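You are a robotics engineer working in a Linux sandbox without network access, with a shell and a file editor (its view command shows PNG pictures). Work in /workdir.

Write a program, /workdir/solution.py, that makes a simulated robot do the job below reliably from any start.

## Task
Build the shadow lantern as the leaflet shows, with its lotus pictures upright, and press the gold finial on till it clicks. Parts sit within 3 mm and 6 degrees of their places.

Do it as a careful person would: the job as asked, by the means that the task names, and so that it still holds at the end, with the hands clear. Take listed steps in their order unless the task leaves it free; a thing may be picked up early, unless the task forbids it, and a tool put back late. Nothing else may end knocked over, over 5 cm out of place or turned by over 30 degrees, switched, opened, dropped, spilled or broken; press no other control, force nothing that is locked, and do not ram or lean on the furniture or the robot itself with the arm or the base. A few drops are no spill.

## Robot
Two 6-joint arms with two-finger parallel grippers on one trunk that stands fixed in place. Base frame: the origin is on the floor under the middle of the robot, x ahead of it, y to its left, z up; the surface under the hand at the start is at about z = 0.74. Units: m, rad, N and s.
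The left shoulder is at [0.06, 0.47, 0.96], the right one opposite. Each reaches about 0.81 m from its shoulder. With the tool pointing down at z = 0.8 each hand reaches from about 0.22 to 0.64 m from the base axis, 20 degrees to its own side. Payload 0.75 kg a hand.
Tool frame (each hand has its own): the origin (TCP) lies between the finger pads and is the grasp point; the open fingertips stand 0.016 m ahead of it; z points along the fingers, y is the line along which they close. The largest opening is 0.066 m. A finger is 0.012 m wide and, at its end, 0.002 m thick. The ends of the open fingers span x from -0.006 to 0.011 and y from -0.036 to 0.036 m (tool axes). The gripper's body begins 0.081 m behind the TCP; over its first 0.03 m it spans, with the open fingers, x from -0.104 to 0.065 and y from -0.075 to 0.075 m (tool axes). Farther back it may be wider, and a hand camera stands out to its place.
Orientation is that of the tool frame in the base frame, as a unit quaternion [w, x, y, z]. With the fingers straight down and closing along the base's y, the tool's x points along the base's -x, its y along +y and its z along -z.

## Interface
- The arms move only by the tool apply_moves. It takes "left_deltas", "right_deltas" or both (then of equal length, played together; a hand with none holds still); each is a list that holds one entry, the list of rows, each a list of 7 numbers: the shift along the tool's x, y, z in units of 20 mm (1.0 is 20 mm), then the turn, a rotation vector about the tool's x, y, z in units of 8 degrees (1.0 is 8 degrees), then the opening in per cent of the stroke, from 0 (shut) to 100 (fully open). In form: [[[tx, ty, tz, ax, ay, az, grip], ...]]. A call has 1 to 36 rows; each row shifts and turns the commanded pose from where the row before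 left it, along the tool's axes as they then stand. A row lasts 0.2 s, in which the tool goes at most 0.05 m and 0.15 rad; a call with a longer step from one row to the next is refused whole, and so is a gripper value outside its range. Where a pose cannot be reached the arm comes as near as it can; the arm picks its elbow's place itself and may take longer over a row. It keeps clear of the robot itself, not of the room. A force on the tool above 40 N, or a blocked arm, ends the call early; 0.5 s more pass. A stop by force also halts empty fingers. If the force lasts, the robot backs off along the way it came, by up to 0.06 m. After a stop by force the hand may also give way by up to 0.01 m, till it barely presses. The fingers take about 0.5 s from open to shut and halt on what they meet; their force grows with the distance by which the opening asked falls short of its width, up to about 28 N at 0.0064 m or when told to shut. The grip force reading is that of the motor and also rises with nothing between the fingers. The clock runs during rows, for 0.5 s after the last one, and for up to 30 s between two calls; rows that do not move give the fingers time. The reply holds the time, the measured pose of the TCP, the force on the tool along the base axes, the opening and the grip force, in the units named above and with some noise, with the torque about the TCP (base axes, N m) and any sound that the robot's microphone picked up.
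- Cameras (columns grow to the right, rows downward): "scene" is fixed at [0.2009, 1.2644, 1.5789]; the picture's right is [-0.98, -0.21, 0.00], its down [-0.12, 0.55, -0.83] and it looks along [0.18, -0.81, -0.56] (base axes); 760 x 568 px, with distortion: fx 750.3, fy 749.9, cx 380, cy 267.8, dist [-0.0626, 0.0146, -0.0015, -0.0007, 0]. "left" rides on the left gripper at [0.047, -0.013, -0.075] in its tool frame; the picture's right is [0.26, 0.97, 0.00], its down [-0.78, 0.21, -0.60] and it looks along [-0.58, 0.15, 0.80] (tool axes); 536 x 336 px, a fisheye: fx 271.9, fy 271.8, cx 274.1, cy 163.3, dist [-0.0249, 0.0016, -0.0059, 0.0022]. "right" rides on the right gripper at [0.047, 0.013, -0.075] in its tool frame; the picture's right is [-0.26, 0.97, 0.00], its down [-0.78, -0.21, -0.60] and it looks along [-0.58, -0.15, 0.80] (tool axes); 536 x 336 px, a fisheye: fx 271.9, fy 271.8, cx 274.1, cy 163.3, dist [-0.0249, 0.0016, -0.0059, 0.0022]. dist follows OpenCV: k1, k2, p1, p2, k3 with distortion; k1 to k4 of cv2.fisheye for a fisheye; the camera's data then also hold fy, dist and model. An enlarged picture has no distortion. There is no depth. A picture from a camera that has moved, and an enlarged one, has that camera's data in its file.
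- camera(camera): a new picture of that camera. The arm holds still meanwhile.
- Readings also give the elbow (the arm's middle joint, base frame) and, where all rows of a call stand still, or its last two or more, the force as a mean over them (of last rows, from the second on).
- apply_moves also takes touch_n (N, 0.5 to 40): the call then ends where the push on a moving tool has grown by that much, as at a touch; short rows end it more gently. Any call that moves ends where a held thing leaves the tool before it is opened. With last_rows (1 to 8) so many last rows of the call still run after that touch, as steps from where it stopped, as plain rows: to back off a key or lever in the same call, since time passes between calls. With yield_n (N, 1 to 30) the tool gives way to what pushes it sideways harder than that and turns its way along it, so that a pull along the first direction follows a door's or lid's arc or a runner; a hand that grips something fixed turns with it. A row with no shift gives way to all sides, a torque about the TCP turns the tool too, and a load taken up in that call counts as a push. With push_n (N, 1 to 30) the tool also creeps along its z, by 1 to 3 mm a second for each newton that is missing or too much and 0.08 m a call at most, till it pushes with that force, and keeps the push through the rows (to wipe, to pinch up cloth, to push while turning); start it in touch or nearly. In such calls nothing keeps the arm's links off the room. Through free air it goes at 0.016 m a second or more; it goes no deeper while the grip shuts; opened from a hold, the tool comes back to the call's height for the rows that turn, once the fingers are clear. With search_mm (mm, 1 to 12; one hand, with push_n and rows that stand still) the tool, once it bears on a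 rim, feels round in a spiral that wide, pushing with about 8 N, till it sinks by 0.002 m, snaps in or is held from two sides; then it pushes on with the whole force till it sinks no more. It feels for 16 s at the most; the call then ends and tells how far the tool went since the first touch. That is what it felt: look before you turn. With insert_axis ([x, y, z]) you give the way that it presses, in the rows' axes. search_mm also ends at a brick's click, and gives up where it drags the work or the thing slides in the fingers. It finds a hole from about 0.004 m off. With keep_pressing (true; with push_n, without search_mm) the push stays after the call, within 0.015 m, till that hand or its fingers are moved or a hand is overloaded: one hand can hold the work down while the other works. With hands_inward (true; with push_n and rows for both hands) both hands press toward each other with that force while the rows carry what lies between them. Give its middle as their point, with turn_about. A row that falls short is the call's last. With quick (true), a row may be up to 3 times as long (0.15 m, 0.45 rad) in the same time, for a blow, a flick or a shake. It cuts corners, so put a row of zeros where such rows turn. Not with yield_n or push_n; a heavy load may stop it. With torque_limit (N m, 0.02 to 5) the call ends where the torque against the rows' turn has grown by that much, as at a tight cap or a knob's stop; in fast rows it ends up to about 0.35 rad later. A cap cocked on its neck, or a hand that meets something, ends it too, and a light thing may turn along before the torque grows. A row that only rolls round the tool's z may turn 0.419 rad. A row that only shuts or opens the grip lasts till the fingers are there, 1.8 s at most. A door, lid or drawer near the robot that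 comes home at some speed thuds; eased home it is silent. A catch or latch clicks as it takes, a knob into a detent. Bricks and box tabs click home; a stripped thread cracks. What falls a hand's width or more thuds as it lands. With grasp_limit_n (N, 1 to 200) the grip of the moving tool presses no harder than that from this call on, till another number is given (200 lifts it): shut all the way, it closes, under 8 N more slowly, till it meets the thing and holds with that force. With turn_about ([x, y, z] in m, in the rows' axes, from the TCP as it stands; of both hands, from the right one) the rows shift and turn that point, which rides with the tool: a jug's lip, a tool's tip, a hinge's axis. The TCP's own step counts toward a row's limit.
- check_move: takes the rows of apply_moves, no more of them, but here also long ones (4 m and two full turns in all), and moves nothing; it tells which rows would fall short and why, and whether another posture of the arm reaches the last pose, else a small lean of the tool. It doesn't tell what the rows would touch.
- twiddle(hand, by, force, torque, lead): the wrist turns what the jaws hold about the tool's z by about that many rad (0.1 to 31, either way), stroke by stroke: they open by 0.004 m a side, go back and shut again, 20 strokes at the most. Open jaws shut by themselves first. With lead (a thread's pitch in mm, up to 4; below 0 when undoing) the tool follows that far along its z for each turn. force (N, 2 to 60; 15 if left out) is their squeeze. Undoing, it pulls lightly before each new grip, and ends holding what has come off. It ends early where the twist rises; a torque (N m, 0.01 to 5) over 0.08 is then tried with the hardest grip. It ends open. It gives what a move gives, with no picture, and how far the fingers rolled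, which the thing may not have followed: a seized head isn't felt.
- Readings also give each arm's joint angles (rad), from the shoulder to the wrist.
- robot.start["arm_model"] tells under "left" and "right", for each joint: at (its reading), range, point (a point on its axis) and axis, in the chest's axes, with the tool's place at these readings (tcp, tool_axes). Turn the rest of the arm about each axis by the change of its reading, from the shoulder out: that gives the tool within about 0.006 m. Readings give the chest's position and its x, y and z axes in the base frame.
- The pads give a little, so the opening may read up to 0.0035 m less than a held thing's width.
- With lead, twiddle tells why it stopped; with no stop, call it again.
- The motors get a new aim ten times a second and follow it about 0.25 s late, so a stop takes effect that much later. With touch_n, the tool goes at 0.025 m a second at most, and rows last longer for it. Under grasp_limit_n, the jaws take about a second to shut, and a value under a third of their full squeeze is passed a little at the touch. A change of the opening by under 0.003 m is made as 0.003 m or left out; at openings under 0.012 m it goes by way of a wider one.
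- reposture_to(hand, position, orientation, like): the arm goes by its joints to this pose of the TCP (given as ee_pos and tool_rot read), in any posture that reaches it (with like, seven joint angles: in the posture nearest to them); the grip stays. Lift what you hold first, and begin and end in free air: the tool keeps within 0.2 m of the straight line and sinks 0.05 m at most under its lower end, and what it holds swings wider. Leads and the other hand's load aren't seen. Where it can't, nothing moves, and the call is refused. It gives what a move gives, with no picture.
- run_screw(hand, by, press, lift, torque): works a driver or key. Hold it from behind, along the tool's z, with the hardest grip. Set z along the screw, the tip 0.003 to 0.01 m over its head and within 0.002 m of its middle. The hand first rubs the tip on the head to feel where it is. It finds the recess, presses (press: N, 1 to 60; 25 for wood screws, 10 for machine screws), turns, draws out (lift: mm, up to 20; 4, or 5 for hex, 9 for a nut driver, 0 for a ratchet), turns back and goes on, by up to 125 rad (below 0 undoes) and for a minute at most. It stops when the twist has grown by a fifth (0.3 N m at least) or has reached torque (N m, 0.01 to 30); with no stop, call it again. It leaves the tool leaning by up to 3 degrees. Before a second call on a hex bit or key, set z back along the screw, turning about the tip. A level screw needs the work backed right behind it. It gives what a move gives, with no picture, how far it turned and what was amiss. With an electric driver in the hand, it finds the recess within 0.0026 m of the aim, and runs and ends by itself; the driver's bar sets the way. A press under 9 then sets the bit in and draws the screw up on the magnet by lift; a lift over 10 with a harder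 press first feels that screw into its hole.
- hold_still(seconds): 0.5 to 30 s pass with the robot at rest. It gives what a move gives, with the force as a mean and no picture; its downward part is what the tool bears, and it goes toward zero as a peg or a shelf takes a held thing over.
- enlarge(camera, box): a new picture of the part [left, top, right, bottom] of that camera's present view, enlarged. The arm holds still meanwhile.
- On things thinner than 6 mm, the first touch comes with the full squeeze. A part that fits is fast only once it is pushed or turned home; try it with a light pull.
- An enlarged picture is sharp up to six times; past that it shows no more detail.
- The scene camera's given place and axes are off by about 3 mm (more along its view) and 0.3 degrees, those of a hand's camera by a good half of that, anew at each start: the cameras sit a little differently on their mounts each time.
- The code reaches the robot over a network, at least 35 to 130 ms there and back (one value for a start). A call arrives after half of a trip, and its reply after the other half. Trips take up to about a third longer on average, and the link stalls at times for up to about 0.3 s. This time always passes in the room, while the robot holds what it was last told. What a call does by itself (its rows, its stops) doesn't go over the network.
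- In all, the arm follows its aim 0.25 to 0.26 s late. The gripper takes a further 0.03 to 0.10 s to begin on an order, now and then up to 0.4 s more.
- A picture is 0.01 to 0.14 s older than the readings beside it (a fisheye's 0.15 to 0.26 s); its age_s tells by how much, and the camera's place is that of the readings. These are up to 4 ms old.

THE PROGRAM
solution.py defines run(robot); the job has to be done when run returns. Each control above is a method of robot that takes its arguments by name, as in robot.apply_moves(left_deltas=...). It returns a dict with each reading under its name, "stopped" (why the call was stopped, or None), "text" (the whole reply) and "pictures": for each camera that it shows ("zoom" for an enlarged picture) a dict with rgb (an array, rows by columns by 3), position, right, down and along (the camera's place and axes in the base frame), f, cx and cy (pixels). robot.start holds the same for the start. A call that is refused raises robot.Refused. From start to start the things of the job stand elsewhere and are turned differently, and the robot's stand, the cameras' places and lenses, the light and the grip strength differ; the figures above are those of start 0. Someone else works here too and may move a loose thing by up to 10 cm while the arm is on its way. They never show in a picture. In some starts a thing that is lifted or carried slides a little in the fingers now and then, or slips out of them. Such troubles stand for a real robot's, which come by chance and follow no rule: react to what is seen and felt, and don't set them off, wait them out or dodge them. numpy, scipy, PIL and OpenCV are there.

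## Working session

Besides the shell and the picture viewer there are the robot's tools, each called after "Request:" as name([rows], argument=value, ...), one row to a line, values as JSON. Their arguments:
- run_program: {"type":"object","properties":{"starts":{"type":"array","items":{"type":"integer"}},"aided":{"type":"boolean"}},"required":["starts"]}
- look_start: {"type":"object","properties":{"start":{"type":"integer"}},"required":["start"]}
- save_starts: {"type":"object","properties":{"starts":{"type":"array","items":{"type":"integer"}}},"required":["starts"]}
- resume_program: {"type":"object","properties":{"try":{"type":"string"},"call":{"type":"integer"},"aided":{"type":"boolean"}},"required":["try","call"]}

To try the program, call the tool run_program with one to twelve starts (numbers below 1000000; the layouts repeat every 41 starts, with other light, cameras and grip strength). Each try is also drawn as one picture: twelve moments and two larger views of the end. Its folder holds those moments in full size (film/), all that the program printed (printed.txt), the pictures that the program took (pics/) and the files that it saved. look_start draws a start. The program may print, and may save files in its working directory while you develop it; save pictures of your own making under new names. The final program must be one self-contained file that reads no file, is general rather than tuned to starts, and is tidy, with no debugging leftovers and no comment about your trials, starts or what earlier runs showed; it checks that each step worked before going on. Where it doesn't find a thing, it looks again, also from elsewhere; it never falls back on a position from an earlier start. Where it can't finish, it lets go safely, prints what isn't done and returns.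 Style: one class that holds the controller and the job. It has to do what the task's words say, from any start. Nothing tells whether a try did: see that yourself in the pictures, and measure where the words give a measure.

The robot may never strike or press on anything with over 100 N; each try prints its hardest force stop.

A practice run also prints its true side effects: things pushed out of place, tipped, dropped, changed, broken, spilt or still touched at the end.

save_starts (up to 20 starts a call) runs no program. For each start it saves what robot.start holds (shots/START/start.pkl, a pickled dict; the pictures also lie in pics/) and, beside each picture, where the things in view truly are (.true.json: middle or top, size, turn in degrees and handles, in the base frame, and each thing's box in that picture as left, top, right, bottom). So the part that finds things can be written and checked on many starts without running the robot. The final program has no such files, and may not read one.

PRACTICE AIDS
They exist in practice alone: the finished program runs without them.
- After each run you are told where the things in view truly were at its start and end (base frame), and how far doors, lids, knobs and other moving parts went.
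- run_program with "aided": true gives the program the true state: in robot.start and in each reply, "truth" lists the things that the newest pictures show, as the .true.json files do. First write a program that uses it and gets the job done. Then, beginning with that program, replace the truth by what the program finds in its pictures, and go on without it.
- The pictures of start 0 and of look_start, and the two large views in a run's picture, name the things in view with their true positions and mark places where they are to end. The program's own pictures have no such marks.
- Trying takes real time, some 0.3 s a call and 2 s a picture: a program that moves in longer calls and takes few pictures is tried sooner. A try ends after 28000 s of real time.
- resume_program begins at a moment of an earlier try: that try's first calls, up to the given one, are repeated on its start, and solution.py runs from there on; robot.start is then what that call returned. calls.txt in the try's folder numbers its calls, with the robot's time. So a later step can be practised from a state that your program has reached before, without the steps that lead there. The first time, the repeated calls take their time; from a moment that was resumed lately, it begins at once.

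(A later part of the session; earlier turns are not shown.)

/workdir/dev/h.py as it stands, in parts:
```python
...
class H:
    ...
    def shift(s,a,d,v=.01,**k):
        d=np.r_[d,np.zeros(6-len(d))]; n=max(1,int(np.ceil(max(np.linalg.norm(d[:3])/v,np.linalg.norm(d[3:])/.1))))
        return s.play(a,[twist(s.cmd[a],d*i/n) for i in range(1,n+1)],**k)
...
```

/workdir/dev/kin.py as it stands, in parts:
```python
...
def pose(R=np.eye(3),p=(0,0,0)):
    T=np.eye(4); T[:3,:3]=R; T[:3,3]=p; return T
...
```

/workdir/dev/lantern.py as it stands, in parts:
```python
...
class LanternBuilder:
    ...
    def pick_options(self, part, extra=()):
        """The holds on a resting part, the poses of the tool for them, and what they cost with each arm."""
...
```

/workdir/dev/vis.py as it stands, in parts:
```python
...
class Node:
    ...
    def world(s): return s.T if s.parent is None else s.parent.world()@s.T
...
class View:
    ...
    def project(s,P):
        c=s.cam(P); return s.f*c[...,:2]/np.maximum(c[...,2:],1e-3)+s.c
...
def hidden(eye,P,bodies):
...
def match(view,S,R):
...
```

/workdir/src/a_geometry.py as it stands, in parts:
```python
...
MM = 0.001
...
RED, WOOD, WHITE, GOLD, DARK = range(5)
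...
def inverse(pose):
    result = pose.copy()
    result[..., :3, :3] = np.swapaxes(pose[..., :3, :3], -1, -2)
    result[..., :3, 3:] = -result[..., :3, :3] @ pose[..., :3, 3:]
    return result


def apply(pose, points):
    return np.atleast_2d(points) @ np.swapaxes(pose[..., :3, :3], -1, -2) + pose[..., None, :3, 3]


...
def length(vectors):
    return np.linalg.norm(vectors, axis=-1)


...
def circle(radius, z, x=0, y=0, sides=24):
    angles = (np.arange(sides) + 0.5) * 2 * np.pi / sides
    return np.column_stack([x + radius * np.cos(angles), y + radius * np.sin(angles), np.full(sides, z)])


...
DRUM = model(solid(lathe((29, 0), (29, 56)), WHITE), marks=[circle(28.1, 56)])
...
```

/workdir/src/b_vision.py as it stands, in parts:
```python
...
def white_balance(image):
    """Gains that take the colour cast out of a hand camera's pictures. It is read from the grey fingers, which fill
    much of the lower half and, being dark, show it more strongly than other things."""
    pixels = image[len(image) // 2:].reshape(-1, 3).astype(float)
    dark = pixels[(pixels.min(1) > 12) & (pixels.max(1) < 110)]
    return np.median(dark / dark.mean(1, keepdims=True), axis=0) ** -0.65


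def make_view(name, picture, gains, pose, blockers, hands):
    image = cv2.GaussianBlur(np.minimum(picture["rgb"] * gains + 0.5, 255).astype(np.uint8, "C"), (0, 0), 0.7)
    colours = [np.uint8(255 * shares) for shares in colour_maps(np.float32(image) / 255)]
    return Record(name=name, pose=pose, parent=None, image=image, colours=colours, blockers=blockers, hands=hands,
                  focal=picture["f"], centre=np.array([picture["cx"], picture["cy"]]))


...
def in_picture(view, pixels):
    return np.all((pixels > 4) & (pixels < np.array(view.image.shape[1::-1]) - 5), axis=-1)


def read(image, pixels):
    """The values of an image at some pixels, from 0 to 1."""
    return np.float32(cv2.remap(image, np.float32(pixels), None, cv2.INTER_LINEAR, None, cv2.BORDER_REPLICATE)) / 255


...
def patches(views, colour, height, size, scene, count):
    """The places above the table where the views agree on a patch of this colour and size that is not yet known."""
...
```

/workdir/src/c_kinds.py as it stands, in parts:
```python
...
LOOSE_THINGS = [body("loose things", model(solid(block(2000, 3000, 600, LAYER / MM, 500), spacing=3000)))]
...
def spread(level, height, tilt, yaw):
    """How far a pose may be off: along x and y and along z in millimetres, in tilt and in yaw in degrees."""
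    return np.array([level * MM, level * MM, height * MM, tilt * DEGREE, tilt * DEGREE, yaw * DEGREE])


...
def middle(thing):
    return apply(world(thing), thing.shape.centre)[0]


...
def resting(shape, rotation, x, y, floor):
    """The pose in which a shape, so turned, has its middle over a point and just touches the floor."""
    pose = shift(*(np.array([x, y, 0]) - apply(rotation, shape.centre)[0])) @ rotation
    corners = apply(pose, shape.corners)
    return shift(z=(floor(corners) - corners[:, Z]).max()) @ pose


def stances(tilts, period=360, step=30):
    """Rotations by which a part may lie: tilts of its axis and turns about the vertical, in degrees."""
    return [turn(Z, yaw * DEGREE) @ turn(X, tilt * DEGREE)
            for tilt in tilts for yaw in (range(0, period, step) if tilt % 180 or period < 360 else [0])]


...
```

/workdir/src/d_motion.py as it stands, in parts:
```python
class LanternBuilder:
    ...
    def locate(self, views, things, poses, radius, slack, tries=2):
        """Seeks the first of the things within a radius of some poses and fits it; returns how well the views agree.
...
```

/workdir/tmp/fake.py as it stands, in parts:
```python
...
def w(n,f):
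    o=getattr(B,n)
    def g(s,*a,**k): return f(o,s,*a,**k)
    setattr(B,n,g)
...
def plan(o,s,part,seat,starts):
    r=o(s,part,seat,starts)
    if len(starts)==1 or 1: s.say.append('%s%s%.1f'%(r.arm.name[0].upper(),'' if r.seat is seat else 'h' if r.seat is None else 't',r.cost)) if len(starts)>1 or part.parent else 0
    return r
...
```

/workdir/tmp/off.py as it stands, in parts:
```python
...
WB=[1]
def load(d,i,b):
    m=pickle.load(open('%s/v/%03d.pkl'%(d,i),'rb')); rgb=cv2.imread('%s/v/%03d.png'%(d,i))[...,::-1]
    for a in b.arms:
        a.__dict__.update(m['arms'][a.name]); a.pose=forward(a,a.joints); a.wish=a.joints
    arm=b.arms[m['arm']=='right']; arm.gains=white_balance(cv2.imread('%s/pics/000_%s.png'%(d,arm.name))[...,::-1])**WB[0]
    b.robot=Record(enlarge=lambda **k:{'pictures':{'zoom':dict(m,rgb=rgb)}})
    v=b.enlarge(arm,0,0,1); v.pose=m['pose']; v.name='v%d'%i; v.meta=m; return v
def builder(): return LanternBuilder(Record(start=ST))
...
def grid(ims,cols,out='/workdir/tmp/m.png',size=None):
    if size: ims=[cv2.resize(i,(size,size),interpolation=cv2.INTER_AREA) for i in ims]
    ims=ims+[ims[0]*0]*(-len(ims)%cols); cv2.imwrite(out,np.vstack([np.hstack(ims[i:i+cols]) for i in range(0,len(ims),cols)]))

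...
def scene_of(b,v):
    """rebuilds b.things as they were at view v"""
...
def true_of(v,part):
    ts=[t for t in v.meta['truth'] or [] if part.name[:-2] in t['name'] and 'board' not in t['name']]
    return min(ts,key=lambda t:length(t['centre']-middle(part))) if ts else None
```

View /workdir/tmp/m.png

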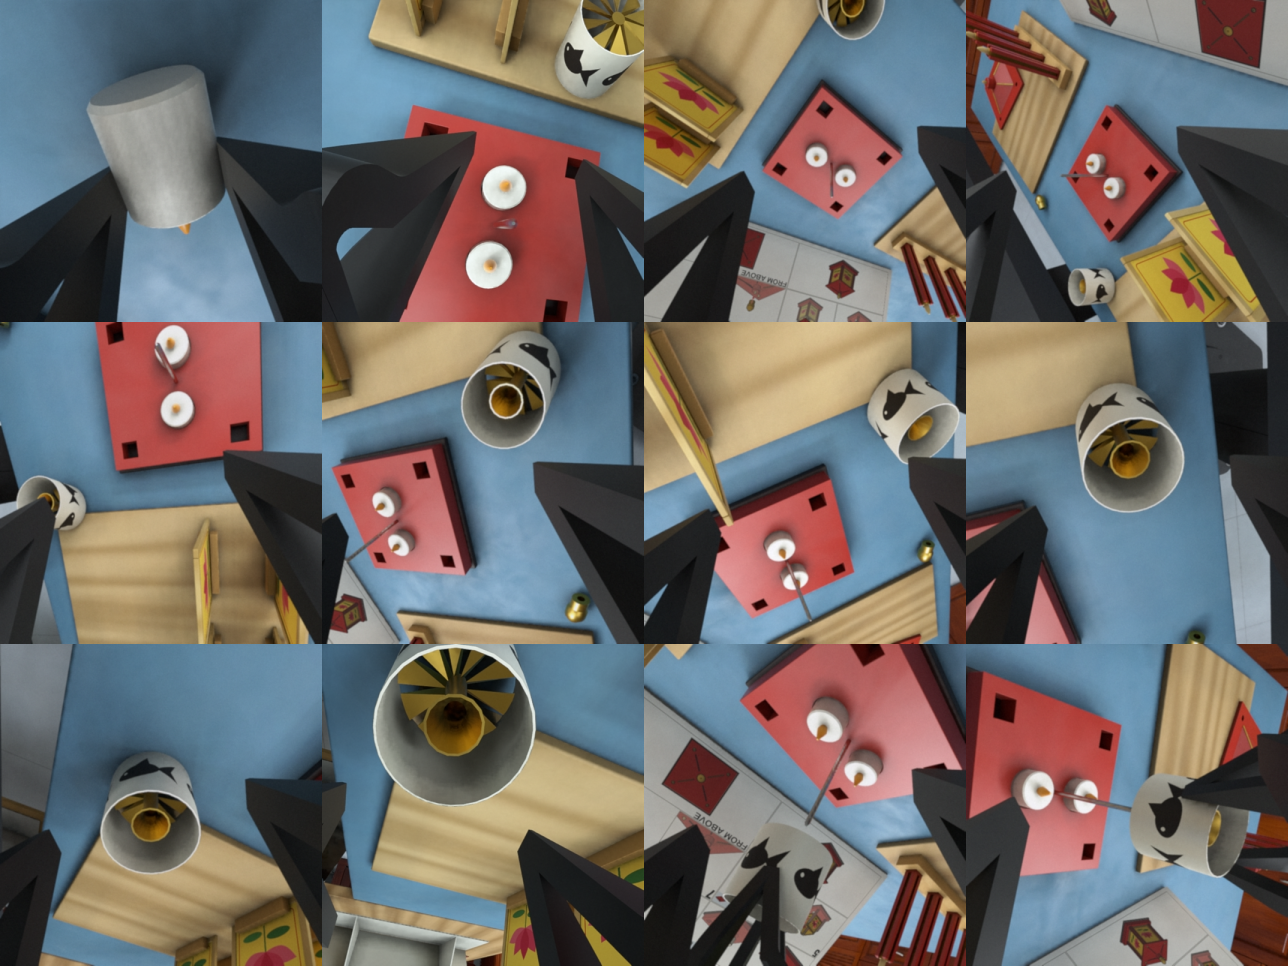

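```bash
cd /workdir; for r in runs/04[0-9]_* runs/05[0-9]_*; do n=$(ls $r/v 2>/dev/null | wc -l); [ $n -gt 0 ] && echo -n "$(basename $r):$n "; done; echo; df -h /workdir | tail -1; grep -h "examine drum" -B6 runs/049_start15/log.txt | cut -c1-170 | head -40; cat runs/052_start831/pics/349_zoom.json
```

```text
040_start10:464 040_start134:448 040_start14:434 040_start188:366 040_start2:422 040_start20:532 040_start22:416 040_start230:462 040_start26:474 040_start29:464 040_start8:440 040_start91:504 041_start30:422 041_start31:408 041_start32:448 041_start33:458 041_start34:454 041_start35:432 041_start36:434 041_start37:496 041_start38:468 041_start39:494 041_start40:456 043_start410:436 043_start414:196 
/dev/vda        252G   12G   70G  15% /
{"position": [0.2895, -0.1379, 0.966], "right": [-0.9595, 0.2355, 0.1551], "down": [0.2815, 0.8329, 0.4766], "along": [-0.017, 0.5009, -0.8653], "f": 491.6, "cx": 280.3, "cy": 383.4, "age_s": 0.192}# NOTES (dev only)
```

```bash
cd /workdir; for s in 91 134 188 230; do echo "== $s"; cat runs/040_start$s/printed.txt | cut -c1-200 | uniq -c; grep -h DROP runs/040_start$s/log.txt; done; for d in runs/050_*; do echo "== $d"; cat $d/printed.txt | cut -c1-160 | uniq -c | tail -5;  done
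```

```text
== 91
      1 Trying again, since the right arm was halted: the tea light 1 has slipped out.
      1 Trying again, since the left arm was halted: the post 2 has slipped out.
     11 Trying again, since there is no way to bring the post 2 to its place.
      1 Giving up, since the post 2 could not be put in its place.
      1 Not in place: post, post, post, panel, panel, panel, panel, roof, finial.
  316 #114   DROP tea light 1 13 28 [ 636.  -366.1  992.7]
  804 #321   DROP post 2 19 26 [585.7 208.8 954. ]
== 134
      1 Trying again, since the right arm was halted: the drum 1 has slipped out.
     11 Trying again, since there is no way to bring the drum 1 to its place.
      1 Giving up, since the drum 1 could not be put in its place.
      1 Not in place: drum, post, post, post, post, panel, panel, panel, panel, roof, finial.
  652 #247   DROP drum 1 7 14 [ 394.8 -113.6  927.4]
== 188
      1 Trying again, since the tea light 1 has been moved.
      1 Trying again, since the left arm was halted: the post 4 has slipped out.
     11 Trying again, since there is no way to bring the post 4 to its place.
      1 Giving up, since the post 4 could not be put in its place.
      1 Not in place: post, panel, panel, panel, panel, roof, finial.
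 1108 #409   DROP post 4 6 15 [498.9 177.3 902.7]
== 230
      1 Trying again, since the post 3 has been moved.
      1 Trying again, since the right arm was halted: the panel 2 has slipped out.
     11 Trying again, since there is no way to bring the panel 2 to its place.
      1 Giving up, since the panel 2 could not be put in its place.
      1 Not in place: panel, roof, finial.
 2021 #663   DROP panel 2 10 17 [ 389.6   65.9 1091.4]
== runs/050_start252
== runs/050_start253
== runs/050_start254
== runs/050_start255
== runs/050_start256
== runs/050_start257
== runs/050_start258
== runs/050_start259
== runs/050_start260
== runs/050_start261
== runs/050_start263cat: runs/050_start252/printed.txt: No such file or directory
cat: runs/050_start253/printed.txt: No such file or directory
cat: runs/050_start254/printed.txt: No such file or directory
cat: runs/050_start255/printed.txt: No such file or directory
cat: runs/050_start256/printed.txt: No such file or directory
cat: runs/050_start257/printed.txt: No such file or directory
cat: runs/050_start258/printed.txt: No such file or directory
cat: runs/050_start259/printed.txt: No such file or directory
cat: runs/050_start260/printed.txt: No such file or directory
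cat: runs/050_start261/printed.txt: No such file or directory
cat: runs/050_start263/printed.txt: No such file or directory
```

```bash
cd /workdir; cat > tmp/d1.py <<'E'
from off import *
import os
for run,name in (('040_start91','post 2'),('040_start134','drum 1'),('040_start188','post 4'),('040_start230','panel 2')):
    d='/workdir/runs/'+run; n=len(glob.glob(d+'/v/*.pkl')); b=builder(); v=load(d,n-1,b); P=scene_of(b,v); part=P[name]; b.keep_out=LOOSE_THINGS
    print(run,name,middle(part)*1e3,'axis',np.round(world(part)[:3,2],2).tolist(),'base',b.base.pose[:3,3]*1e3, true_of(v,part))
    seat=[s for s in b.seats if s.kind is part.kind][-1 if 'post 4'==name else 1 if 'drum' not in name else 0]
    o=b.pick_options(part); print(' pick',o.costs.min((1,2)),np.isfinite(o.costs).sum())
    try:
        starts=[(arm,o.holds,c.min(0)) for arm,c in zip(b.arms,o.costs)]; w=b.plan(part,seat,starts); print(' way',w.cost,w.arm.name,w.seat and w.seat.name)
    except RuntimeError as e: print(' ',e)
E
cd tmp; python3 d1.py; cat t2.py; cat fake.py | head -80
```

```text
from fake import *
def diag(b,part,seat):
    tools=(world(part)@part.kind.turns)[:,None]@part.kind.grasps; K=len(part.kind.grasps)
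    print('  ',part.name,(middle(part)*1e3).round(),'axis',part.pose[:3,2].round(2).tolist(),'near',[(t.name,round(clearance(part.shape,part.pose[None],[t],.1)[0]*1e3)) for t in b.things if t is not part and clearance(part.shape,part.pose[None],[t],.1)[0]<.07])
    for arm in b.arms:
        c=b.hold_costs(arm,part,world(part),tools); e=b.seating(arm,part,part.kind.grasps,seat)[0]
        flat=tools.reshape(-1,4,4); ok=np.isfinite(strain(solve(arm,flat))); hand=gripper(part.kind.thickness,opening(part.kind.thickness,3))
        g=clearance(hand,flat,b.obstacles(part),.012)
        print('    ',arm.name,'reach',ok.sum(),'clear',(g>MM).sum(),'both',(ok&(g>MM)).sum(),'best gap %.1f'%(g[ok].max(initial=-1)*1e3),'pick',c.min(0).round(1).tolist() if K<20 else np.isfinite(c).sum(),'seat',e.round(1).tolist() if K<20 else np.isfinite(e).sum())
def pp(o,s,part,seat):
    try: return o(s,part,seat)
    except RuntimeError: diag(s,part,seat); raise
w('plan_pick',pp)
def vant(o,s,*a,**k): return False
B.look_round=lambda s,*a:[0]; B.sight_load=lambda *a:True
def reach(o,s,arm,q): s.follow(arm,[q])
w('reach',reach)
from multiprocessing import Pool
for h,s in Pool(2).imap(one,[int(k) for k in sys.argv[1:]] or list(TR)):
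    t=' '.join(s).split('|')[1:]; print(h,*[x.replace('  ',' ') for x in t if any(y[1:2] in('t','T') or y[:3] in('HIT','LIM') or (y[0] in 'LR' and float(y.lstrip('LRht'))>4) for y in x.split()[1:])],sep='|',flush=True)
from off import *
import traceback
TR=pickle.load(open('/workdir/tmp/truths.pkl','rb'))
B=LanternBuilder
def setup(k):
    b=builder(); T=TR[k]; P=list(b.parts); b.things=[]; b.keep_out=LOOSE_THINGS
    for t in T:
        R=turn(Z,np.radians(t['yaw']))@turn(X,np.radians(t['tilt'])); n=t['name']
        def put(x): x.pose=shift(*t['centre'])@R@shift(*-x.shape.centre); b.things.append(x)
        if n=='lantern base': put(b.base); b.base.pose[2,3]=TABLE
        elif 'board' in n:
            x=body(n[8:],BOARD,shift(*t['centre'][:2],TABLE)@R); b.things+=[x,body(n[8:13]+' rack',POST_RACK if 'post' in n else PANEL_RACK,parent=x)]; x.found=x.pose
        elif 'leaflet' not in n:
            p=[p for p in P if p.name[:-2] in n]
            if p: put(p[0]); P.remove(p[0])
    for p in b.parts:
        if p.shape is PANEL and p not in P: attach(p,([x for x in b.things if x.name=='panel board']+[None])[0])
    for p in P: b.parts.remove(p); b.seats.remove([s for s in b.seats if s.kind is p.kind][0])
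    b.things.append(body('leaflet',LEAFLET,shift(b.base.pose[0,3]+.255,b.base.pose[1,3],TABLE)@turn(Z,-np.pi/2)))
    for a in b.arms: a.joints=a.wish=a.aim=HOME; a.pose=forward(a,HOME); a.width=.066; a.push=0
    b.reply={'text':'click'}; b.rows=0; b.say=[]
    return b
def follow(s,arm,path,pause=1,**o):
    s.rows+=len(path)+pause+2.5
    if len(path)>1:
        Q=np.array(path); _,fore,tool=links(arm,Q); ign=[arm]+[p for p in s.parts if p.parent is None and p is s.cur]+([s.cur] if s.cur.parent in s.arms else [])
        g=clearance(s.bodies(arm)[2].shape,tool,s.obstacles(*ign)+s.bodies(s.other(arm))).min()
        if g<0.0005: s.say.append('HIT%.0f(%s)'%(g*1e3,sys._getframe(2).f_code.co_name))
        if not np.isfinite(strain(Q)).all(): s.say.append('LIMIT(%s)'%sys._getframe(2).f_code.co_name)
    if len(path): arm.joints=arm.wish=arm.aim=np.array(path[-1]); arm.pose=forward(arm,arm.joints)
    arm.width=arm.grip*OPEN*MM/100 if arm.grip else span(s.cur.kind,inverse(world(s.cur))@arm.pose)*MM
B.follow=follow; B.snap=lambda s,a,p:Record(name='v'); B.locate=lambda *a,**k:1; L.fit=lambda *a,**k:0; L.agreement=lambda *a:1; B.still_there=lambda *a:True; B.press=lambda s,*a:setattr(s,'clicked',True); B.fit_load=lambda *a:True
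def w(n,f):
    o=getattr(B,n)
    def g(s,*a,**k): return f(o,s,*a,**k)
    setattr(B,n,g)
def pick(o,s,part,*a): s.cur=part; s.say.append('| '+part.name[:5]); return o(s,part,*a)
w('pick',pick)
def draw(o,s,part,*a): s.cur=part; s.say.append('| draw DT9'); return o(s,part,*a)
w('draw_board',draw); B.relocate=lambda *a:0
def plan(o,s,part,seat,starts):
    r=o(s,part,seat,starts)
    if len(starts)==1 or 1: s.say.append('%s%s%.1f'%(r.arm.name[0].upper(),'' if r.seat is seat else 'h' if r.seat is None else 't',r.cost)) if len(starts)>1 or part.parent else 0
    return r
w('plan',plan)
def van(o,s,*a,**k):
    r=o(s,*a,**k)
    if not r: s.say.append('NOVIEW')
    return r
w('vantage',van)
def rec(o,s): raise LookupError(str(sys.exc_info()[1]))
w('recover',rec); L.print=lambda *a:0
def one(k):
    t=time.process_time(); b=setup(k); ok='ok'
    try: b.build()
    except LookupError as e: ok='FAIL '+str(e)
    except Exception: ok=traceback.format_exc()[-330:]
    return '%d %s %.0fs cpu%.0f'%(k,ok,b.rows*.2,time.process_time()-t),b.say
if __name__=='__main__':
    from multiprocessing import Pool
    ks=[int(a) for a in sys.argv[2:]] or list(TR)
    for h,s in Pool(2).imap(one,ks):
        print(h,' '.join(s if sys.argv[1]=='v' else [x for x in s if x[:3] in('HIT','LIM','NOV')]+(s[-4:] if 'ok' not in h else [])),flush=True)[ WARN:0@0.559] global loadsave.cpp:275 findDecoder imread_('/workdir/runs/040_start91/pics/000_left.png'): can't open/read file: check file path/integrity
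Traceback (most recent call last):
  File "/workdir/tmp/d1.py", line 4, in <module>
    d='/workdir/runs/'+run; n=len(glob.glob(d+'/v/*.pkl')); b=builder(); v=load(d,n-1,b); P=scene_of(b,v); part=P[name]; b.keep_out=LOOSE_THINGS
                                                                           ~~~~^^^^^^^^^
  File "/workdir/tmp/off.py", line 11, in load
    arm=b.arms[m['arm']=='right']; arm.gains=white_balance(cv2.imread('%s/pics/000_%s.png'%(d,arm.name))[...,::-1])**WB[0]
                                                           ~~~~~~~~~~~~~~~~~~~~~~~~~~~~~~~~~~~~~~~~~~~~~^^^^^^^^^^
TypeError: 'NoneType' object is not subscriptable
```

```bash
cd /workdir/tmp; python3 - <<'E'
s=open('off.py').read()
s=s.replace("arm.gains=white_balance(cv2.imread('%s/pics/000_%s.png'%(d,arm.name))[...,::-1])**WB[0]","f='%s/pics/000_%s.png'%(d,arm.name); arm.gains=white_balance(cv2.imread(f)[...,::-1])**WB[0] if glob.glob(f) else 1.0")
open('off.py','w').write(s)
E
python3 d1.py; python3 -c "
import pickle; T=pickle.load(open('truths.pkl','rb')); print(list(T))"
```

```text
[0, 1, 2, 3, 4, 5, 6, 7, 8, 9, 10, 11, 12, 13, 14, 15, 16, 17, 18, 19, 20, 21, 22, 23, 24, 25, 26, 28, 29]Traceback (most recent call last):
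  File "/workdir/tmp/d1.py", line 5, in <module>
    print(run,name,middle(part)*1e3,'axis',np.round(world(part)[:3,2],2).tolist(),'base',b.base.pose[:3,3]*1e3, true_of(v,part))
                   ~~~~~~^^^^^^
  File "/workdir/dev/lantern.py", line 580, in middle
    return apply(world(thing), thing.shape.centre)[0]
           ~~~~~^^^^^^^^^^^^^^^^^^^^^^^^^^^^^^^^^^
  File "/workdir/dev/lantern.py", line 54, in apply
    return np.atleast_2d(points) @ np.swapaxes(pose[..., :3, :3], -1, -2) + pose[..., None, :3, 3]
                                               ~~~~^^^^^^^^^^^^^
TypeError: 'NoneType' object is not subscriptable
```

```bash
cd /workdir/tmp; for s in 91 134 188 230; do echo "== $s"; grep -A400 "DROP" ../runs/040_start$s/log.txt | grep -E "DROP|examine|plan|pick_options|PRINT" | cut -c1-190 | awk '!seen[$3$4$5$6]++' | tail -9; done; cat ../runs/052_start831/pics/*.true.json 2>/dev/null | head -5
```

```text
== 91
  561 #224   plan drum 1 drum -> rec cost 0.3 left drum tool z [0.18, -0.18, -0.97] 
  658 #265  examine post 1 list5 -> True [556.3 442.8 749.2] ax[-0.1 -0.1] mine-true [ 8.2 -8.3 -0.3] tilt 0 cpu 0.8
  658 #265   plan post 1 post -> rec cost 1.0 left post tool z [0.71, -0.01, -0.71] 
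  772 #307  examine post 2 list5 -> True [551.9 381.4 748.8] ax[-0.   0.2] mine-true [  6.9 -10.3  -0.7] tilt 0 cpu 0.9
  772 #307   plan post 2 post -> rec cost 0.7 left post tool z [0.5, -0.01, -0.87] 
  804 #321   DROP post 2 19 26 [585.7 208.8 954. ]
  880 #349   examine post 2 list45 -> True [540.  102.9 775.8] ax[-5.  57.1] mine-true [-2.8 41.1 -0.1] tilt 90 cpu 6.3
  881 #349   pick_options post 2 -> rec 28 holds [inf inf] 
  881 #349   ! plan RuntimeError there is no way to bring the post 2 to its place
== 134
  652 #247   DROP drum 1 7 14 [ 394.8 -113.6  927.4]
  659 #250  PRINT Trying again, since the right arm was halted: the drum 1 has slipped out.
  704 #270   examine drum 1 list37 -> False [ 474. -204.  750.] ax[0. 0.] mine-true [ 262. -298.   10.] tilt 90 cpu 1.4
 1129 #434   pick_options drum 1 -> rec 12 holds [inf inf] 
 1129 #434   ! plan RuntimeError there is no way to bring the drum 1 to its place
 1164 #448  examine drum 1 list5 -> True [238.3 105.1 767.9] ax[-52.2 -23.5] mine-true [ 0.8 -0.4  0. ] tilt 90 cpu 1.0
== 188
 1108 #409   DROP post 4 6 15 [498.9 177.3 902.7]
 1113 #412  PRINT Trying again, since the left arm was halted: the post 4 has slipped out.
 1171 #436   examine post 4 list45 -> False [474.  265.5 775. ] ax[  0.  -57.3] mine-true [-10. -65.  17.] tilt 90 cpu 5.9
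 1183 #440   pick_options post 4 -> rec 28 holds [inf inf] 
 1183 #440   ! plan RuntimeError there is no way to bring the post 4 to its place
 1219 #456  examine post 4 list5 -> True [475.8 200.3 758.2] ax[ 8.6 56.6] mine-true [ 3.5 23.9  0.1] tilt 90 cpu 2.1
 1479 #564 PRINT Giving up, since the post 4 could not be put in its place.
 1485 #569 PRINT Not in place: post, panel, panel, panel, panel, roof, finial.
== 230
 2021 #663   DROP panel 2 10 17 [ 389.6   65.9 1091.4]
 2025 #666  PRINT Trying again, since the right arm was halted: the panel 2 has slipped out.
 2090 #689   examine panel 2 list45 -> True [230.5 -14.7 752.4] ax[-0.3 57. ] mine-true [-1.7  0.2 -1.7] tilt 96 cpu 1.8
 2090 #689   pick_options panel 2 -> rec 46 holds [inf inf] 
 2090 #689   ! plan RuntimeError there is no way to bring the panel 2 to its place
 2125 #701  examine panel 2 list5 -> True [231.2 -14.5 752.5] ax[-0.4 57. ] mine-true [-1.2  0.3 -1.4] tilt 96 cpu 1.3
 2447 #813 PRINT Giving up, since the panel 2 could not be put in its place.
 2455 #818 PRINT Not in place: panel, roof, finial.
```

```bash
cd /workdir; grep -B14 -A3 "left the tool\|slipped" runs/041_start39/log.txt | cut -c1-200 | head -40; grep -l "slipped" runs/*/printed.txt; ls runs/052_start821/pics | grep png | sort -n | awk -F_ '$1>200 && $1<420' | tr '\n' ' '; grep -n reposture runs/052_start821/calls.txt
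```

```text
 2269 #726    follow left a(6, 6) -> None dq [1.4 0.1 4.6 0.2 3.6 5.6] e [-1.3  0.2 -1. ] w 38.9 F [0.6 0.7 1.1] +++--- 
 2271 #727    follow left a(6, 6) -> None dq [ 0.2  3.6  1.8  4.   2.9 -4.5] e [-0.5 -0.6 -1.4] w 38.9 F [ 0.  -0.8  1.6] +++--- 
 2271 #727   settle left T[351.7 525.2 826.4] -> None miss [-0.5 -0.6 -1.4] 
 2272 #728   follow left a(5, 6) -> None dq [0.3 0.2 0.9 3.  0.4 9.3] e [-0.2 -0.3 -0.2] w 38.9 F [ 0.9 -0.7  1.5] +++--+ 
 2274 #729    follow left a(6, 6) -> None dq [ 2.7  0.3 -1.4 -1.7 -1.1 -2. ] e [ 0.4 -0.5  0.1] w 38.9 F [1.3 0.1 2. ] -++--+ 
 2274 #729   settle left T[351.6 525.2 795.7] -> None miss [ 0.4 -0.5  0.1] 
 2276 #730    follow left [] -> None dq [ 2.8  0.1 -0.5 -1.4 -0.4 -1.8] e [ 0.2 -0.6  0. ] w 22.8 F [-0.4  0.3  4.2] -++--+ 
 2277 #731    follow left [] -> None dq [ 2.8  0.1 -0.5 -1.4 -0.4 -1.8] e [ 0.2 -0.6  0. ] w 22.8 F [-1.5  1.1  3.1] -++--+ 
 2277 #731   grip left roof 1 -> None w 22.8 [ 2.4  0.1 48. ] ax[-0.  0.] 
 2280 #732   follow left a(4, 6) -> None dq [ 3.9 -0.7  1.7  8.   2.7  9.3] e [-0.1 -0.2  0. ] w 22.8 F [-0.9  0.  -5.5] ---++- 
 2282 #733   follow left a(5, 6) -> None dq [ 3.9 -2.1  1.2  7.2  0.5  7.6] e [ 0.   0.  -0.4] w 22.8 F [ 0.6  0.6 -4.8] ---++- 
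 2282 #733  plan roof 1 roof -> rec cost 0.1 left roof tool z [0.0, -0.0, -1.0] 
 2282 #733  > place left rec
 2282 #733   route left [-0.75, 0.63, 0.89, -0.0, 1.62, 0.36] -> [[0.26, -0.06, 2.16, -0.12, 1.07, -1.34],[-0.75, 0.63, 0.89, -0.0, 1.62, 0.36]]  
 2287 #734    TEXT apply_moves stopped in row 15 (left hand): the held thing left the tool; the commanded pose is now the measured one heard: thud | stopped in row 15 (left hand): the held thing left 
 2288 #735    synchronise left -> None aim-read [ -0.3  -9.3 -16.4   0.9   2.   -4.2] 
 2288 #735   ! follow RuntimeError the left arm was halted: the roof 1 has slipped out
 2288 #735  ! place RuntimeError the left arm was halted: the roof 1 has slipped out
 2288 #735  PRINT Trying again, since the left arm was halted: the roof 1 has slipped out.
 2288 #735  > recover
 2289 #736   follow left [] -> None dq [-0.   0.1  0.9  0.   0.8 -0.1] e [0.1 0.  0.2] w 0.0 F [-4.2  0.9 -0.2] -+-+++ 
 2290 #737   follow left [] -> None dq [-0.1  0.5  1.3  0.   0.9 -0. ] e [0.2 0.  0.2] w 12.0 F [-2.2  0.7 -0.3] -+-+++ 
runs/040_start134/printed.txt
runs/040_start188/printed.txt
runs/040_start230/printed.txt
runs/040_start91/printed.txt
runs/041_start39/printed.txt
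runs/042_start410/printed.txt
runs/052_start821/printed.txt
runs/052_start831/printed.txt
201_zoom.png 207_zoom.png 208_zoom.png 213_zoom.png 214_zoom.png 218_zoom.png 220_zoom.png 224_zoom.png 244_zoom.png 246_zoom.png 248_zoom.png 251_zoom.png 253_zoom.png 255_zoom.png 257_zoom.png 260_zoom.png 276_zoom.png 279_zoom.png 280_zoom.png 288_zoom.png 289_zoom.png 293_zoom.png 294_zoom.png 298_zoom.png 299_zoom.png 303_zoom.png 305_zoom.png 307_zoom.png 309_zoom.png 311_zoom.png 317_zoom.png 331_zoom.png 332_zoom.png 340_zoom.png 341_zoom.png 347_zoom.png 350_zoom.png 354_zoom.png 367_zoom.png 370_zoom.png 371_zoom.png 380_zoom.png 381_zoom.png 386_zoom.png 387_zoom.png 392_zoom.png 394_zoom.png 398_zoom.png 410_zoom.png 412_zoom.png 413_zoom.png 1:1 0.8 s reposture_to
2:2 1.7 s reposture_to
197:197 443.6 s reposture_to
199:199 445.7 s reposture_to
```

```bash
cd /workdir/tmp; cat > d2.py <<'E'
from off import *
import re,json
def feats(view,part,scene):
    pose=world(part,view); eye=apply(inverse(pose),view.pose[:3,3])[0]; out=[]
    for top in (1,0):
        z=.056*top; ray=eye-[0,0,z]; c=ray[Z]/length(ray)*(2*top-1)
        if c<.2: continue
        ring=np.vstack([circle(r,56*top,sides=48) for r in (17,20)])*MM; ring=ring[ring[:,:2]@eye[:2]<0]
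        pts=apply(pose,ring); px=project(view,pts)[0]; ok=in_picture(view,px)
        ok[ok]=~hidden(view.pose[:3,3],pts[ok],[x for x in scene if x is not part]+view.blockers)
        if ok.sum()>5: out.append((top,np.degrees(np.arccos(c)),ok.sum(),read(view.colours[GOLD],px[ok][None]).mean(),read(view.colours[WHITE],px[ok][None]).mean(),read(view.colours[WOOD],px[ok][None]).mean()))
    return out
if __name__=='__main__':
  R=[]
  for d in sorted(glob.glob('/workdir/runs/04[013]_*')):
    t=open(d+'/log.txt').read().split('\n'); b=builder(); n=-1; got=[]
    for l in t:
        if re.match(r'\s*\d+ #\d+\s+enlarge',l): n+=1
        if ('examine drum' in l and 'True' in l) or 'inhand' in l and 0: got.append((n,'ex'))
        if ' agree drum' in l: got.append((n,'hand'))
    for n,k in got:
        try: v1=load(d,n+1,b)
        except Exception: continue
        P=scene_of(b,v1); part=P['drum 1']
        if part.pose is None: continue
        T=world(part)
        for i in (n-2,n-1,n) if k=='hand' else (n-1,n):
            v=load(d,i,b); scene_of(b,v)
            if k=='ex': part.pose,part.parent=T,None
            elif part.parent is None: continue
            for f in feats(v,part,b.things): R.append((d[-12:],i,k)+f)
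  pickle.dump(R,open('drumf.pkl','wb'))
  for k in('ex','hand'):
    r=[x for x in R if x[2]==k]; print(k,len(r))
    for lo,hi in((0,15),(15,30),(30,45),(45,60),(60,70),(70,80)):
        q=np.array([x[5:] for x in r if lo<=x[4]<hi and x[3]==1])
        if len(q): print(' ',lo,len(q),'gold',np.percentile(q[:,1],[0,10,50,100]).round(2).tolist(),'white',np.percentile(q[:,2],[0,50,90,100]).round(2).tolist(),'wood',np.percentile(q[:,3],[0,10,50]).round(2).tolist())
    for x in r:
        if x[3]==0 or x[6]<x[7]: print('    ',x[:4],np.round(x[4:],2).tolist())
E
OMP_NUM_THREADS=1 python3 d2.py
cat > d3.py <<'E'
from d2 import *
b=builder(); d='/workdir/runs/052_start831/pics/'
for i in (341,345,347,349,351,357):
    j=json.load(open(d+'%d_zoom.json'%i)); rgb=cv2.imread(d+'%d_zoom.png'%i)[...,::-1]; T=shift(*j['position']); T[:3,:3]=np.column_stack([j[k] for k in('right','down','along')])
    v=make_view('x',dict(j,rgb=rgb),white_balance(cv2.imread(d+'000_left.png')[...,::-1]),T,[],{}); part=b.parts[2]; b.things=[]
    x,y,_=patches([v],WHITE,.04,.045,[],1)[0] if i==349 else (0.29,-0.02,0)
    poses=[resting(DRUM,s,.29,-.02,b.floor) for s in stances((0,10,17))]; part.pose=poses[0]
    s=b.locate([v],[part],poses,.06,spread(8,10,10,10),8); s=b.locate([v],[part],[part.pose],.01,spread(8,10,10,10),8)
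    print(i,round(s,2),middle(part)*1e3,np.round(feats(v,part,[]),2).tolist())
E
python3 d3.py
```

```text
ex 101
  0 3 gold [0.62, 0.63, 0.65, 0.68] white [0.0, 0.01, 0.07, 0.09] wood [0.8, 0.81, 0.85]
  15 28 gold [0.33, 0.47, 0.64, 0.77] white [0.0, 0.07, 0.24, 0.32] wood [0.7, 0.76, 0.87]
  30 18 gold [0.29, 0.4, 0.59, 0.77] white [0.01, 0.09, 0.21, 0.25] wood [0.7, 0.73, 0.82]
  45 41 gold [0.21, 0.41, 0.64, 0.75] white [0.0, 0.08, 0.22, 0.36] wood [0.55, 0.74, 0.82]
  60 6 gold [0.15, 0.27, 0.48, 0.62] white [0.07, 0.2, 0.35, 0.4] wood [0.64, 0.68, 0.77]
  70 2 gold [0.0, 0.0, 0.0, 0.0] white [0.13, 0.17, 0.21, 0.22] wood [0.0, 0.0, 0.0]
     ('040_start134', 187, 'ex', 1) [72.73, 48.0, 0.0, 0.13, 0.0]
     ('040_start134', 191, 'ex', 0) [69.38, 48.0, 0.36, 0.33, 0.49]
     ('040_start134', 199, 'ex', 0) [59.73, 48.0, 0.49, 0.11, 0.66]
     ('040_start134', 211, 'ex', 0) [59.93, 48.0, 0.45, 0.23, 0.64]
     ('040_start134', 219, 'ex', 1) [70.7, 48.0, 0.0, 0.22, 0.0]
     ('s/040_start2', 72, 'ex', 1) [46.0, 48.0, 0.29, 0.35, 0.55]
     ('/040_start20', 81, 'ex', 1) [56.13, 48.0, 0.21, 0.36, 0.65]
     ('/041_start32', 76, 'ex', 1) [68.42, 48.0, 0.15, 0.4, 0.64]
hand 146
  0 5 gold [0.37, 0.37, 0.44, 0.45] white [0.25, 0.25, 0.27, 0.27] wood [0.71, 0.71, 0.78]
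  15 25 gold [0.3, 0.34, 0.45, 0.76] white [0.03, 0.18, 0.29, 0.3] wood [0.68, 0.74, 0.85]
  30 25 gold [0.58, 0.66, 0.71, 0.75] white [0.0, 0.03, 0.06, 0.1] wood [0.78, 0.8, 0.89]
  45 29 gold [0.51, 0.56, 0.66, 0.91] white [0.0, 0.05, 0.14, 0.33] wood [0.68, 0.76, 0.88]
  60 50 gold [0.08, 0.12, 0.2, 0.81] white [0.0, 0.18, 0.46, 0.58] wood [0.54, 0.63, 0.78]
  70 12 gold [0.06, 0.14, 0.35, 0.51] white [0.0, 0.23, 0.46, 0.68] wood [0.32, 0.56, 0.74]
     ('/040_start14', 71, 'hand', 1) [73.79, 32.0, 0.23, 0.47, 0.59]
     ('/040_start14', 73, 'hand', 1) [68.99, 48.0, 0.12, 0.44, 0.71]
     ('/040_start14', 73, 'hand', 1) [68.99, 48.0, 0.12, 0.44, 0.71]
     ('/040_start14', 75, 'hand', 1) [68.97, 48.0, 0.12, 0.48, 0.7]
     ('/040_start14', 75, 'hand', 1) [68.97, 48.0, 0.12, 0.48, 0.7]
     ('/040_start14', 77, 'hand', 1) [68.97, 48.0, 0.14, 0.39, 0.8]
     ('s/040_start2', 76, 'hand', 1) [68.13, 48.0, 0.08, 0.31, 0.79]
     ('s/040_start2', 76, 'hand', 1) [68.13, 48.0, 0.08, 0.31, 0.79]
     ('s/040_start2', 78, 'hand', 1) [67.53, 48.0, 0.13, 0.24, 0.87]
     ('s/040_start2', 78, 'hand', 1) [67.53, 48.0, 0.13, 0.24, 0.87]
     ('s/040_start2', 80, 'hand', 1) [67.53, 48.0, 0.12, 0.14, 0.89]
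     ('/040_start20', 105, 'hand', 1) [76.65, 35.0, 0.06, 0.68, 0.32]
     ('040_start230', 71, 'hand', 1) [73.01, 24.0, 0.13, 0.2, 0.65]
     ('040_start230', 77, 'hand', 1) [67.43, 48.0, 0.11, 0.22, 0.71]
     ('/040_start29', 72, 'hand', 1) [66.97, 44.0, 0.26, 0.48, 0.57]
     ('s/040_start8', 80, 'hand', 1) [67.32, 37.0, 0.3, 0.36, 0.69]
     ('s/040_start8', 82, 'hand', 1) [68.17, 48.0, 0.15, 0.16, 0.77]
     ('s/040_start8', 82, 'hand', 1) [68.17, 48.0, 0.15, 0.16, 0.77]
     ('/041_start30', 73, 'hand', 1) [68.68, 48.0, 0.1, 0.58, 0.54]
     ('/041_start30', 73, 'hand', 1) [68.68, 48.0, 0.1, 0.58, 0.54]
     ('/041_start30', 75, 'hand', 1) [68.38, 48.0, 0.2, 0.43, 0.63]
     ('/041_start30', 75, 'hand', 1) [68.38, 48.0, 0.2, 0.43, 0.63]
     ('/041_start30', 77, 'hand', 1) [68.38, 48.0, 0.18, 0.42, 0.66]
     ('/041_start35', 81, 'hand', 1) [68.46, 48.0, 0.12, 0.2, 0.87]
     ('/041_start35', 81, 'hand', 1) [68.46, 48.0, 0.12, 0.2, 0.87]
     ('/041_start36', 74, 'hand', 1) [76.86, 22.0, 0.24, 0.3, 0.55]
     ('/041_start37', 93, 'hand', 1) [69.95, 29.0, 0.21, 0.41, 0.58]
341 0.19 [239.9  -1.2 767.6] [[1.0, 66.16, 48.0, 0.0, 1.0, 0.0]]
345 0.35 [284.  -95.  759.1] [[1.0, 17.68, 48.0, 0.0, 0.82, 0.11]]
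347 0.18 [255.8 -72.3 770.4] [[1.0, 70.58, 48.0, 0.0, 0.32, 0.0]]
349 0.32 [274.2 -90.6 761.2] [[1.0, 19.79, 48.0, 0.01, 0.86, 0.05]]
351 0.12 [272.9 -76.3 773. ] [[1.0, 57.93, 48.0, 0.21, 0.36, 0.47]]
357 0.3 [250.9 -31.6 772.2] []
```

```bash
cd /workdir/tmp; cat > d4.py <<'E'
from off import *
import re
def ev(view,part,scene,ring):
    pose=world(part,view); eye=apply(inverse(pose),view.pose[:3,3])[0]-ring.mean(0); c=eye[Z]/length(eye)
    pts=apply(pose,ring[ring[:,:2]@eye[:2]<0]); px=project(view,pts)[0]
    ok=in_picture(view,px)&~hidden(view.pose[:3,3],pts,[x for x in scene if x is not part]+view.blockers)
    return np.degrees(np.arccos(c)),ok.mean(),(read(view.colours[WOOD],px[None])[0]*ok).sum()/max(ok.sum(),1),px.mean(0)
R=[]; ims=[]
for d in sorted(glob.glob('/workdir/runs/04[013]_*')):
    t=open(d+'/log.txt').read().split('\n'); b=builder(); n=-1; got=[]
    for l in t:
        if re.match(r'\s*\d+ #\d+\s+enlarge',l): n+=1
        if 'examine roof' in l and 'True' in l: got.append((n,'ex'))
        if ' agree roof' in l: got.append((n,'hand'))
    for n,k in got:
        try: v1=load(d,n+1,b)
        except Exception: continue
        P=scene_of(b,v1); part=P['roof 1']
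        if part.pose is None: continue
        T=world(part); held=part.pose if part.parent in b.arms else None
        for i in (n-2,n-1,n) if k=='hand' else (n-1,n):
            v=load(d,i,b); scene_of(b,v)
            if k=='ex': part.pose,part.parent=T,None
            elif part.parent not in b.arms: continue
            elif held is not None: part.pose=held
            f=ev(v,part,b.things,circle(1,51)*MM); R.append((d[-12:],i,k)+f[:3])
            if f[1]>.5 and f[0]<72 and (f[2]<.5 or len(R)%25==0):
                x,y=f[3].astype(int); im=cv2.getRectSubPix(v.image[...,::-1].copy(),(80,80),(float(x),float(y))); im=cv2.resize(im,(160,160)); cv2.circle(im,(80,80),2,(255,0,0),-1); cv2.putText(im,'%s %.2f'%(k,f[2]),(3,14),0,.5,(255,255,255)); ims.append(im)
for k in('ex','hand'):
    r=[x for x in R if x[2]==k and x[4]>.5]; print(k,len(r))
    for lo,hi in((0,15),(15,30),(30,45),(45,60),(60,72),(72,90)):
        q=np.array([x[5] for x in r if lo<=x[3]<hi])
        if len(q): print(' ',lo,len(q),np.percentile(q,[0,10,50,100]).round(2).tolist())
grid(ims[:40],8)
E
OMP_NUM_THREADS=1 python3 d4.py
```

```text
ex 90
  0 16 [1.0, 1.0, 1.0, 1.0]
  15 15 [1.0, 1.0, 1.0, 1.0]
  30 6 [1.0, 1.0, 1.0, 1.0]
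  45 48 [1.0, 1.0, 1.0, 1.0]
  60 5 [0.93, 0.93, 1.0, 1.0]
hand 121
  0 17 [1.0, 1.0, 1.0, 1.0]
  15 45 [1.0, 1.0, 1.0, 1.0]
  30 25 [1.0, 1.0, 1.0, 1.0]
  60 9 [1.0, 1.0, 1.0, 1.0]
  72 22 [1.0, 1.0, 1.0, 1.0]
```

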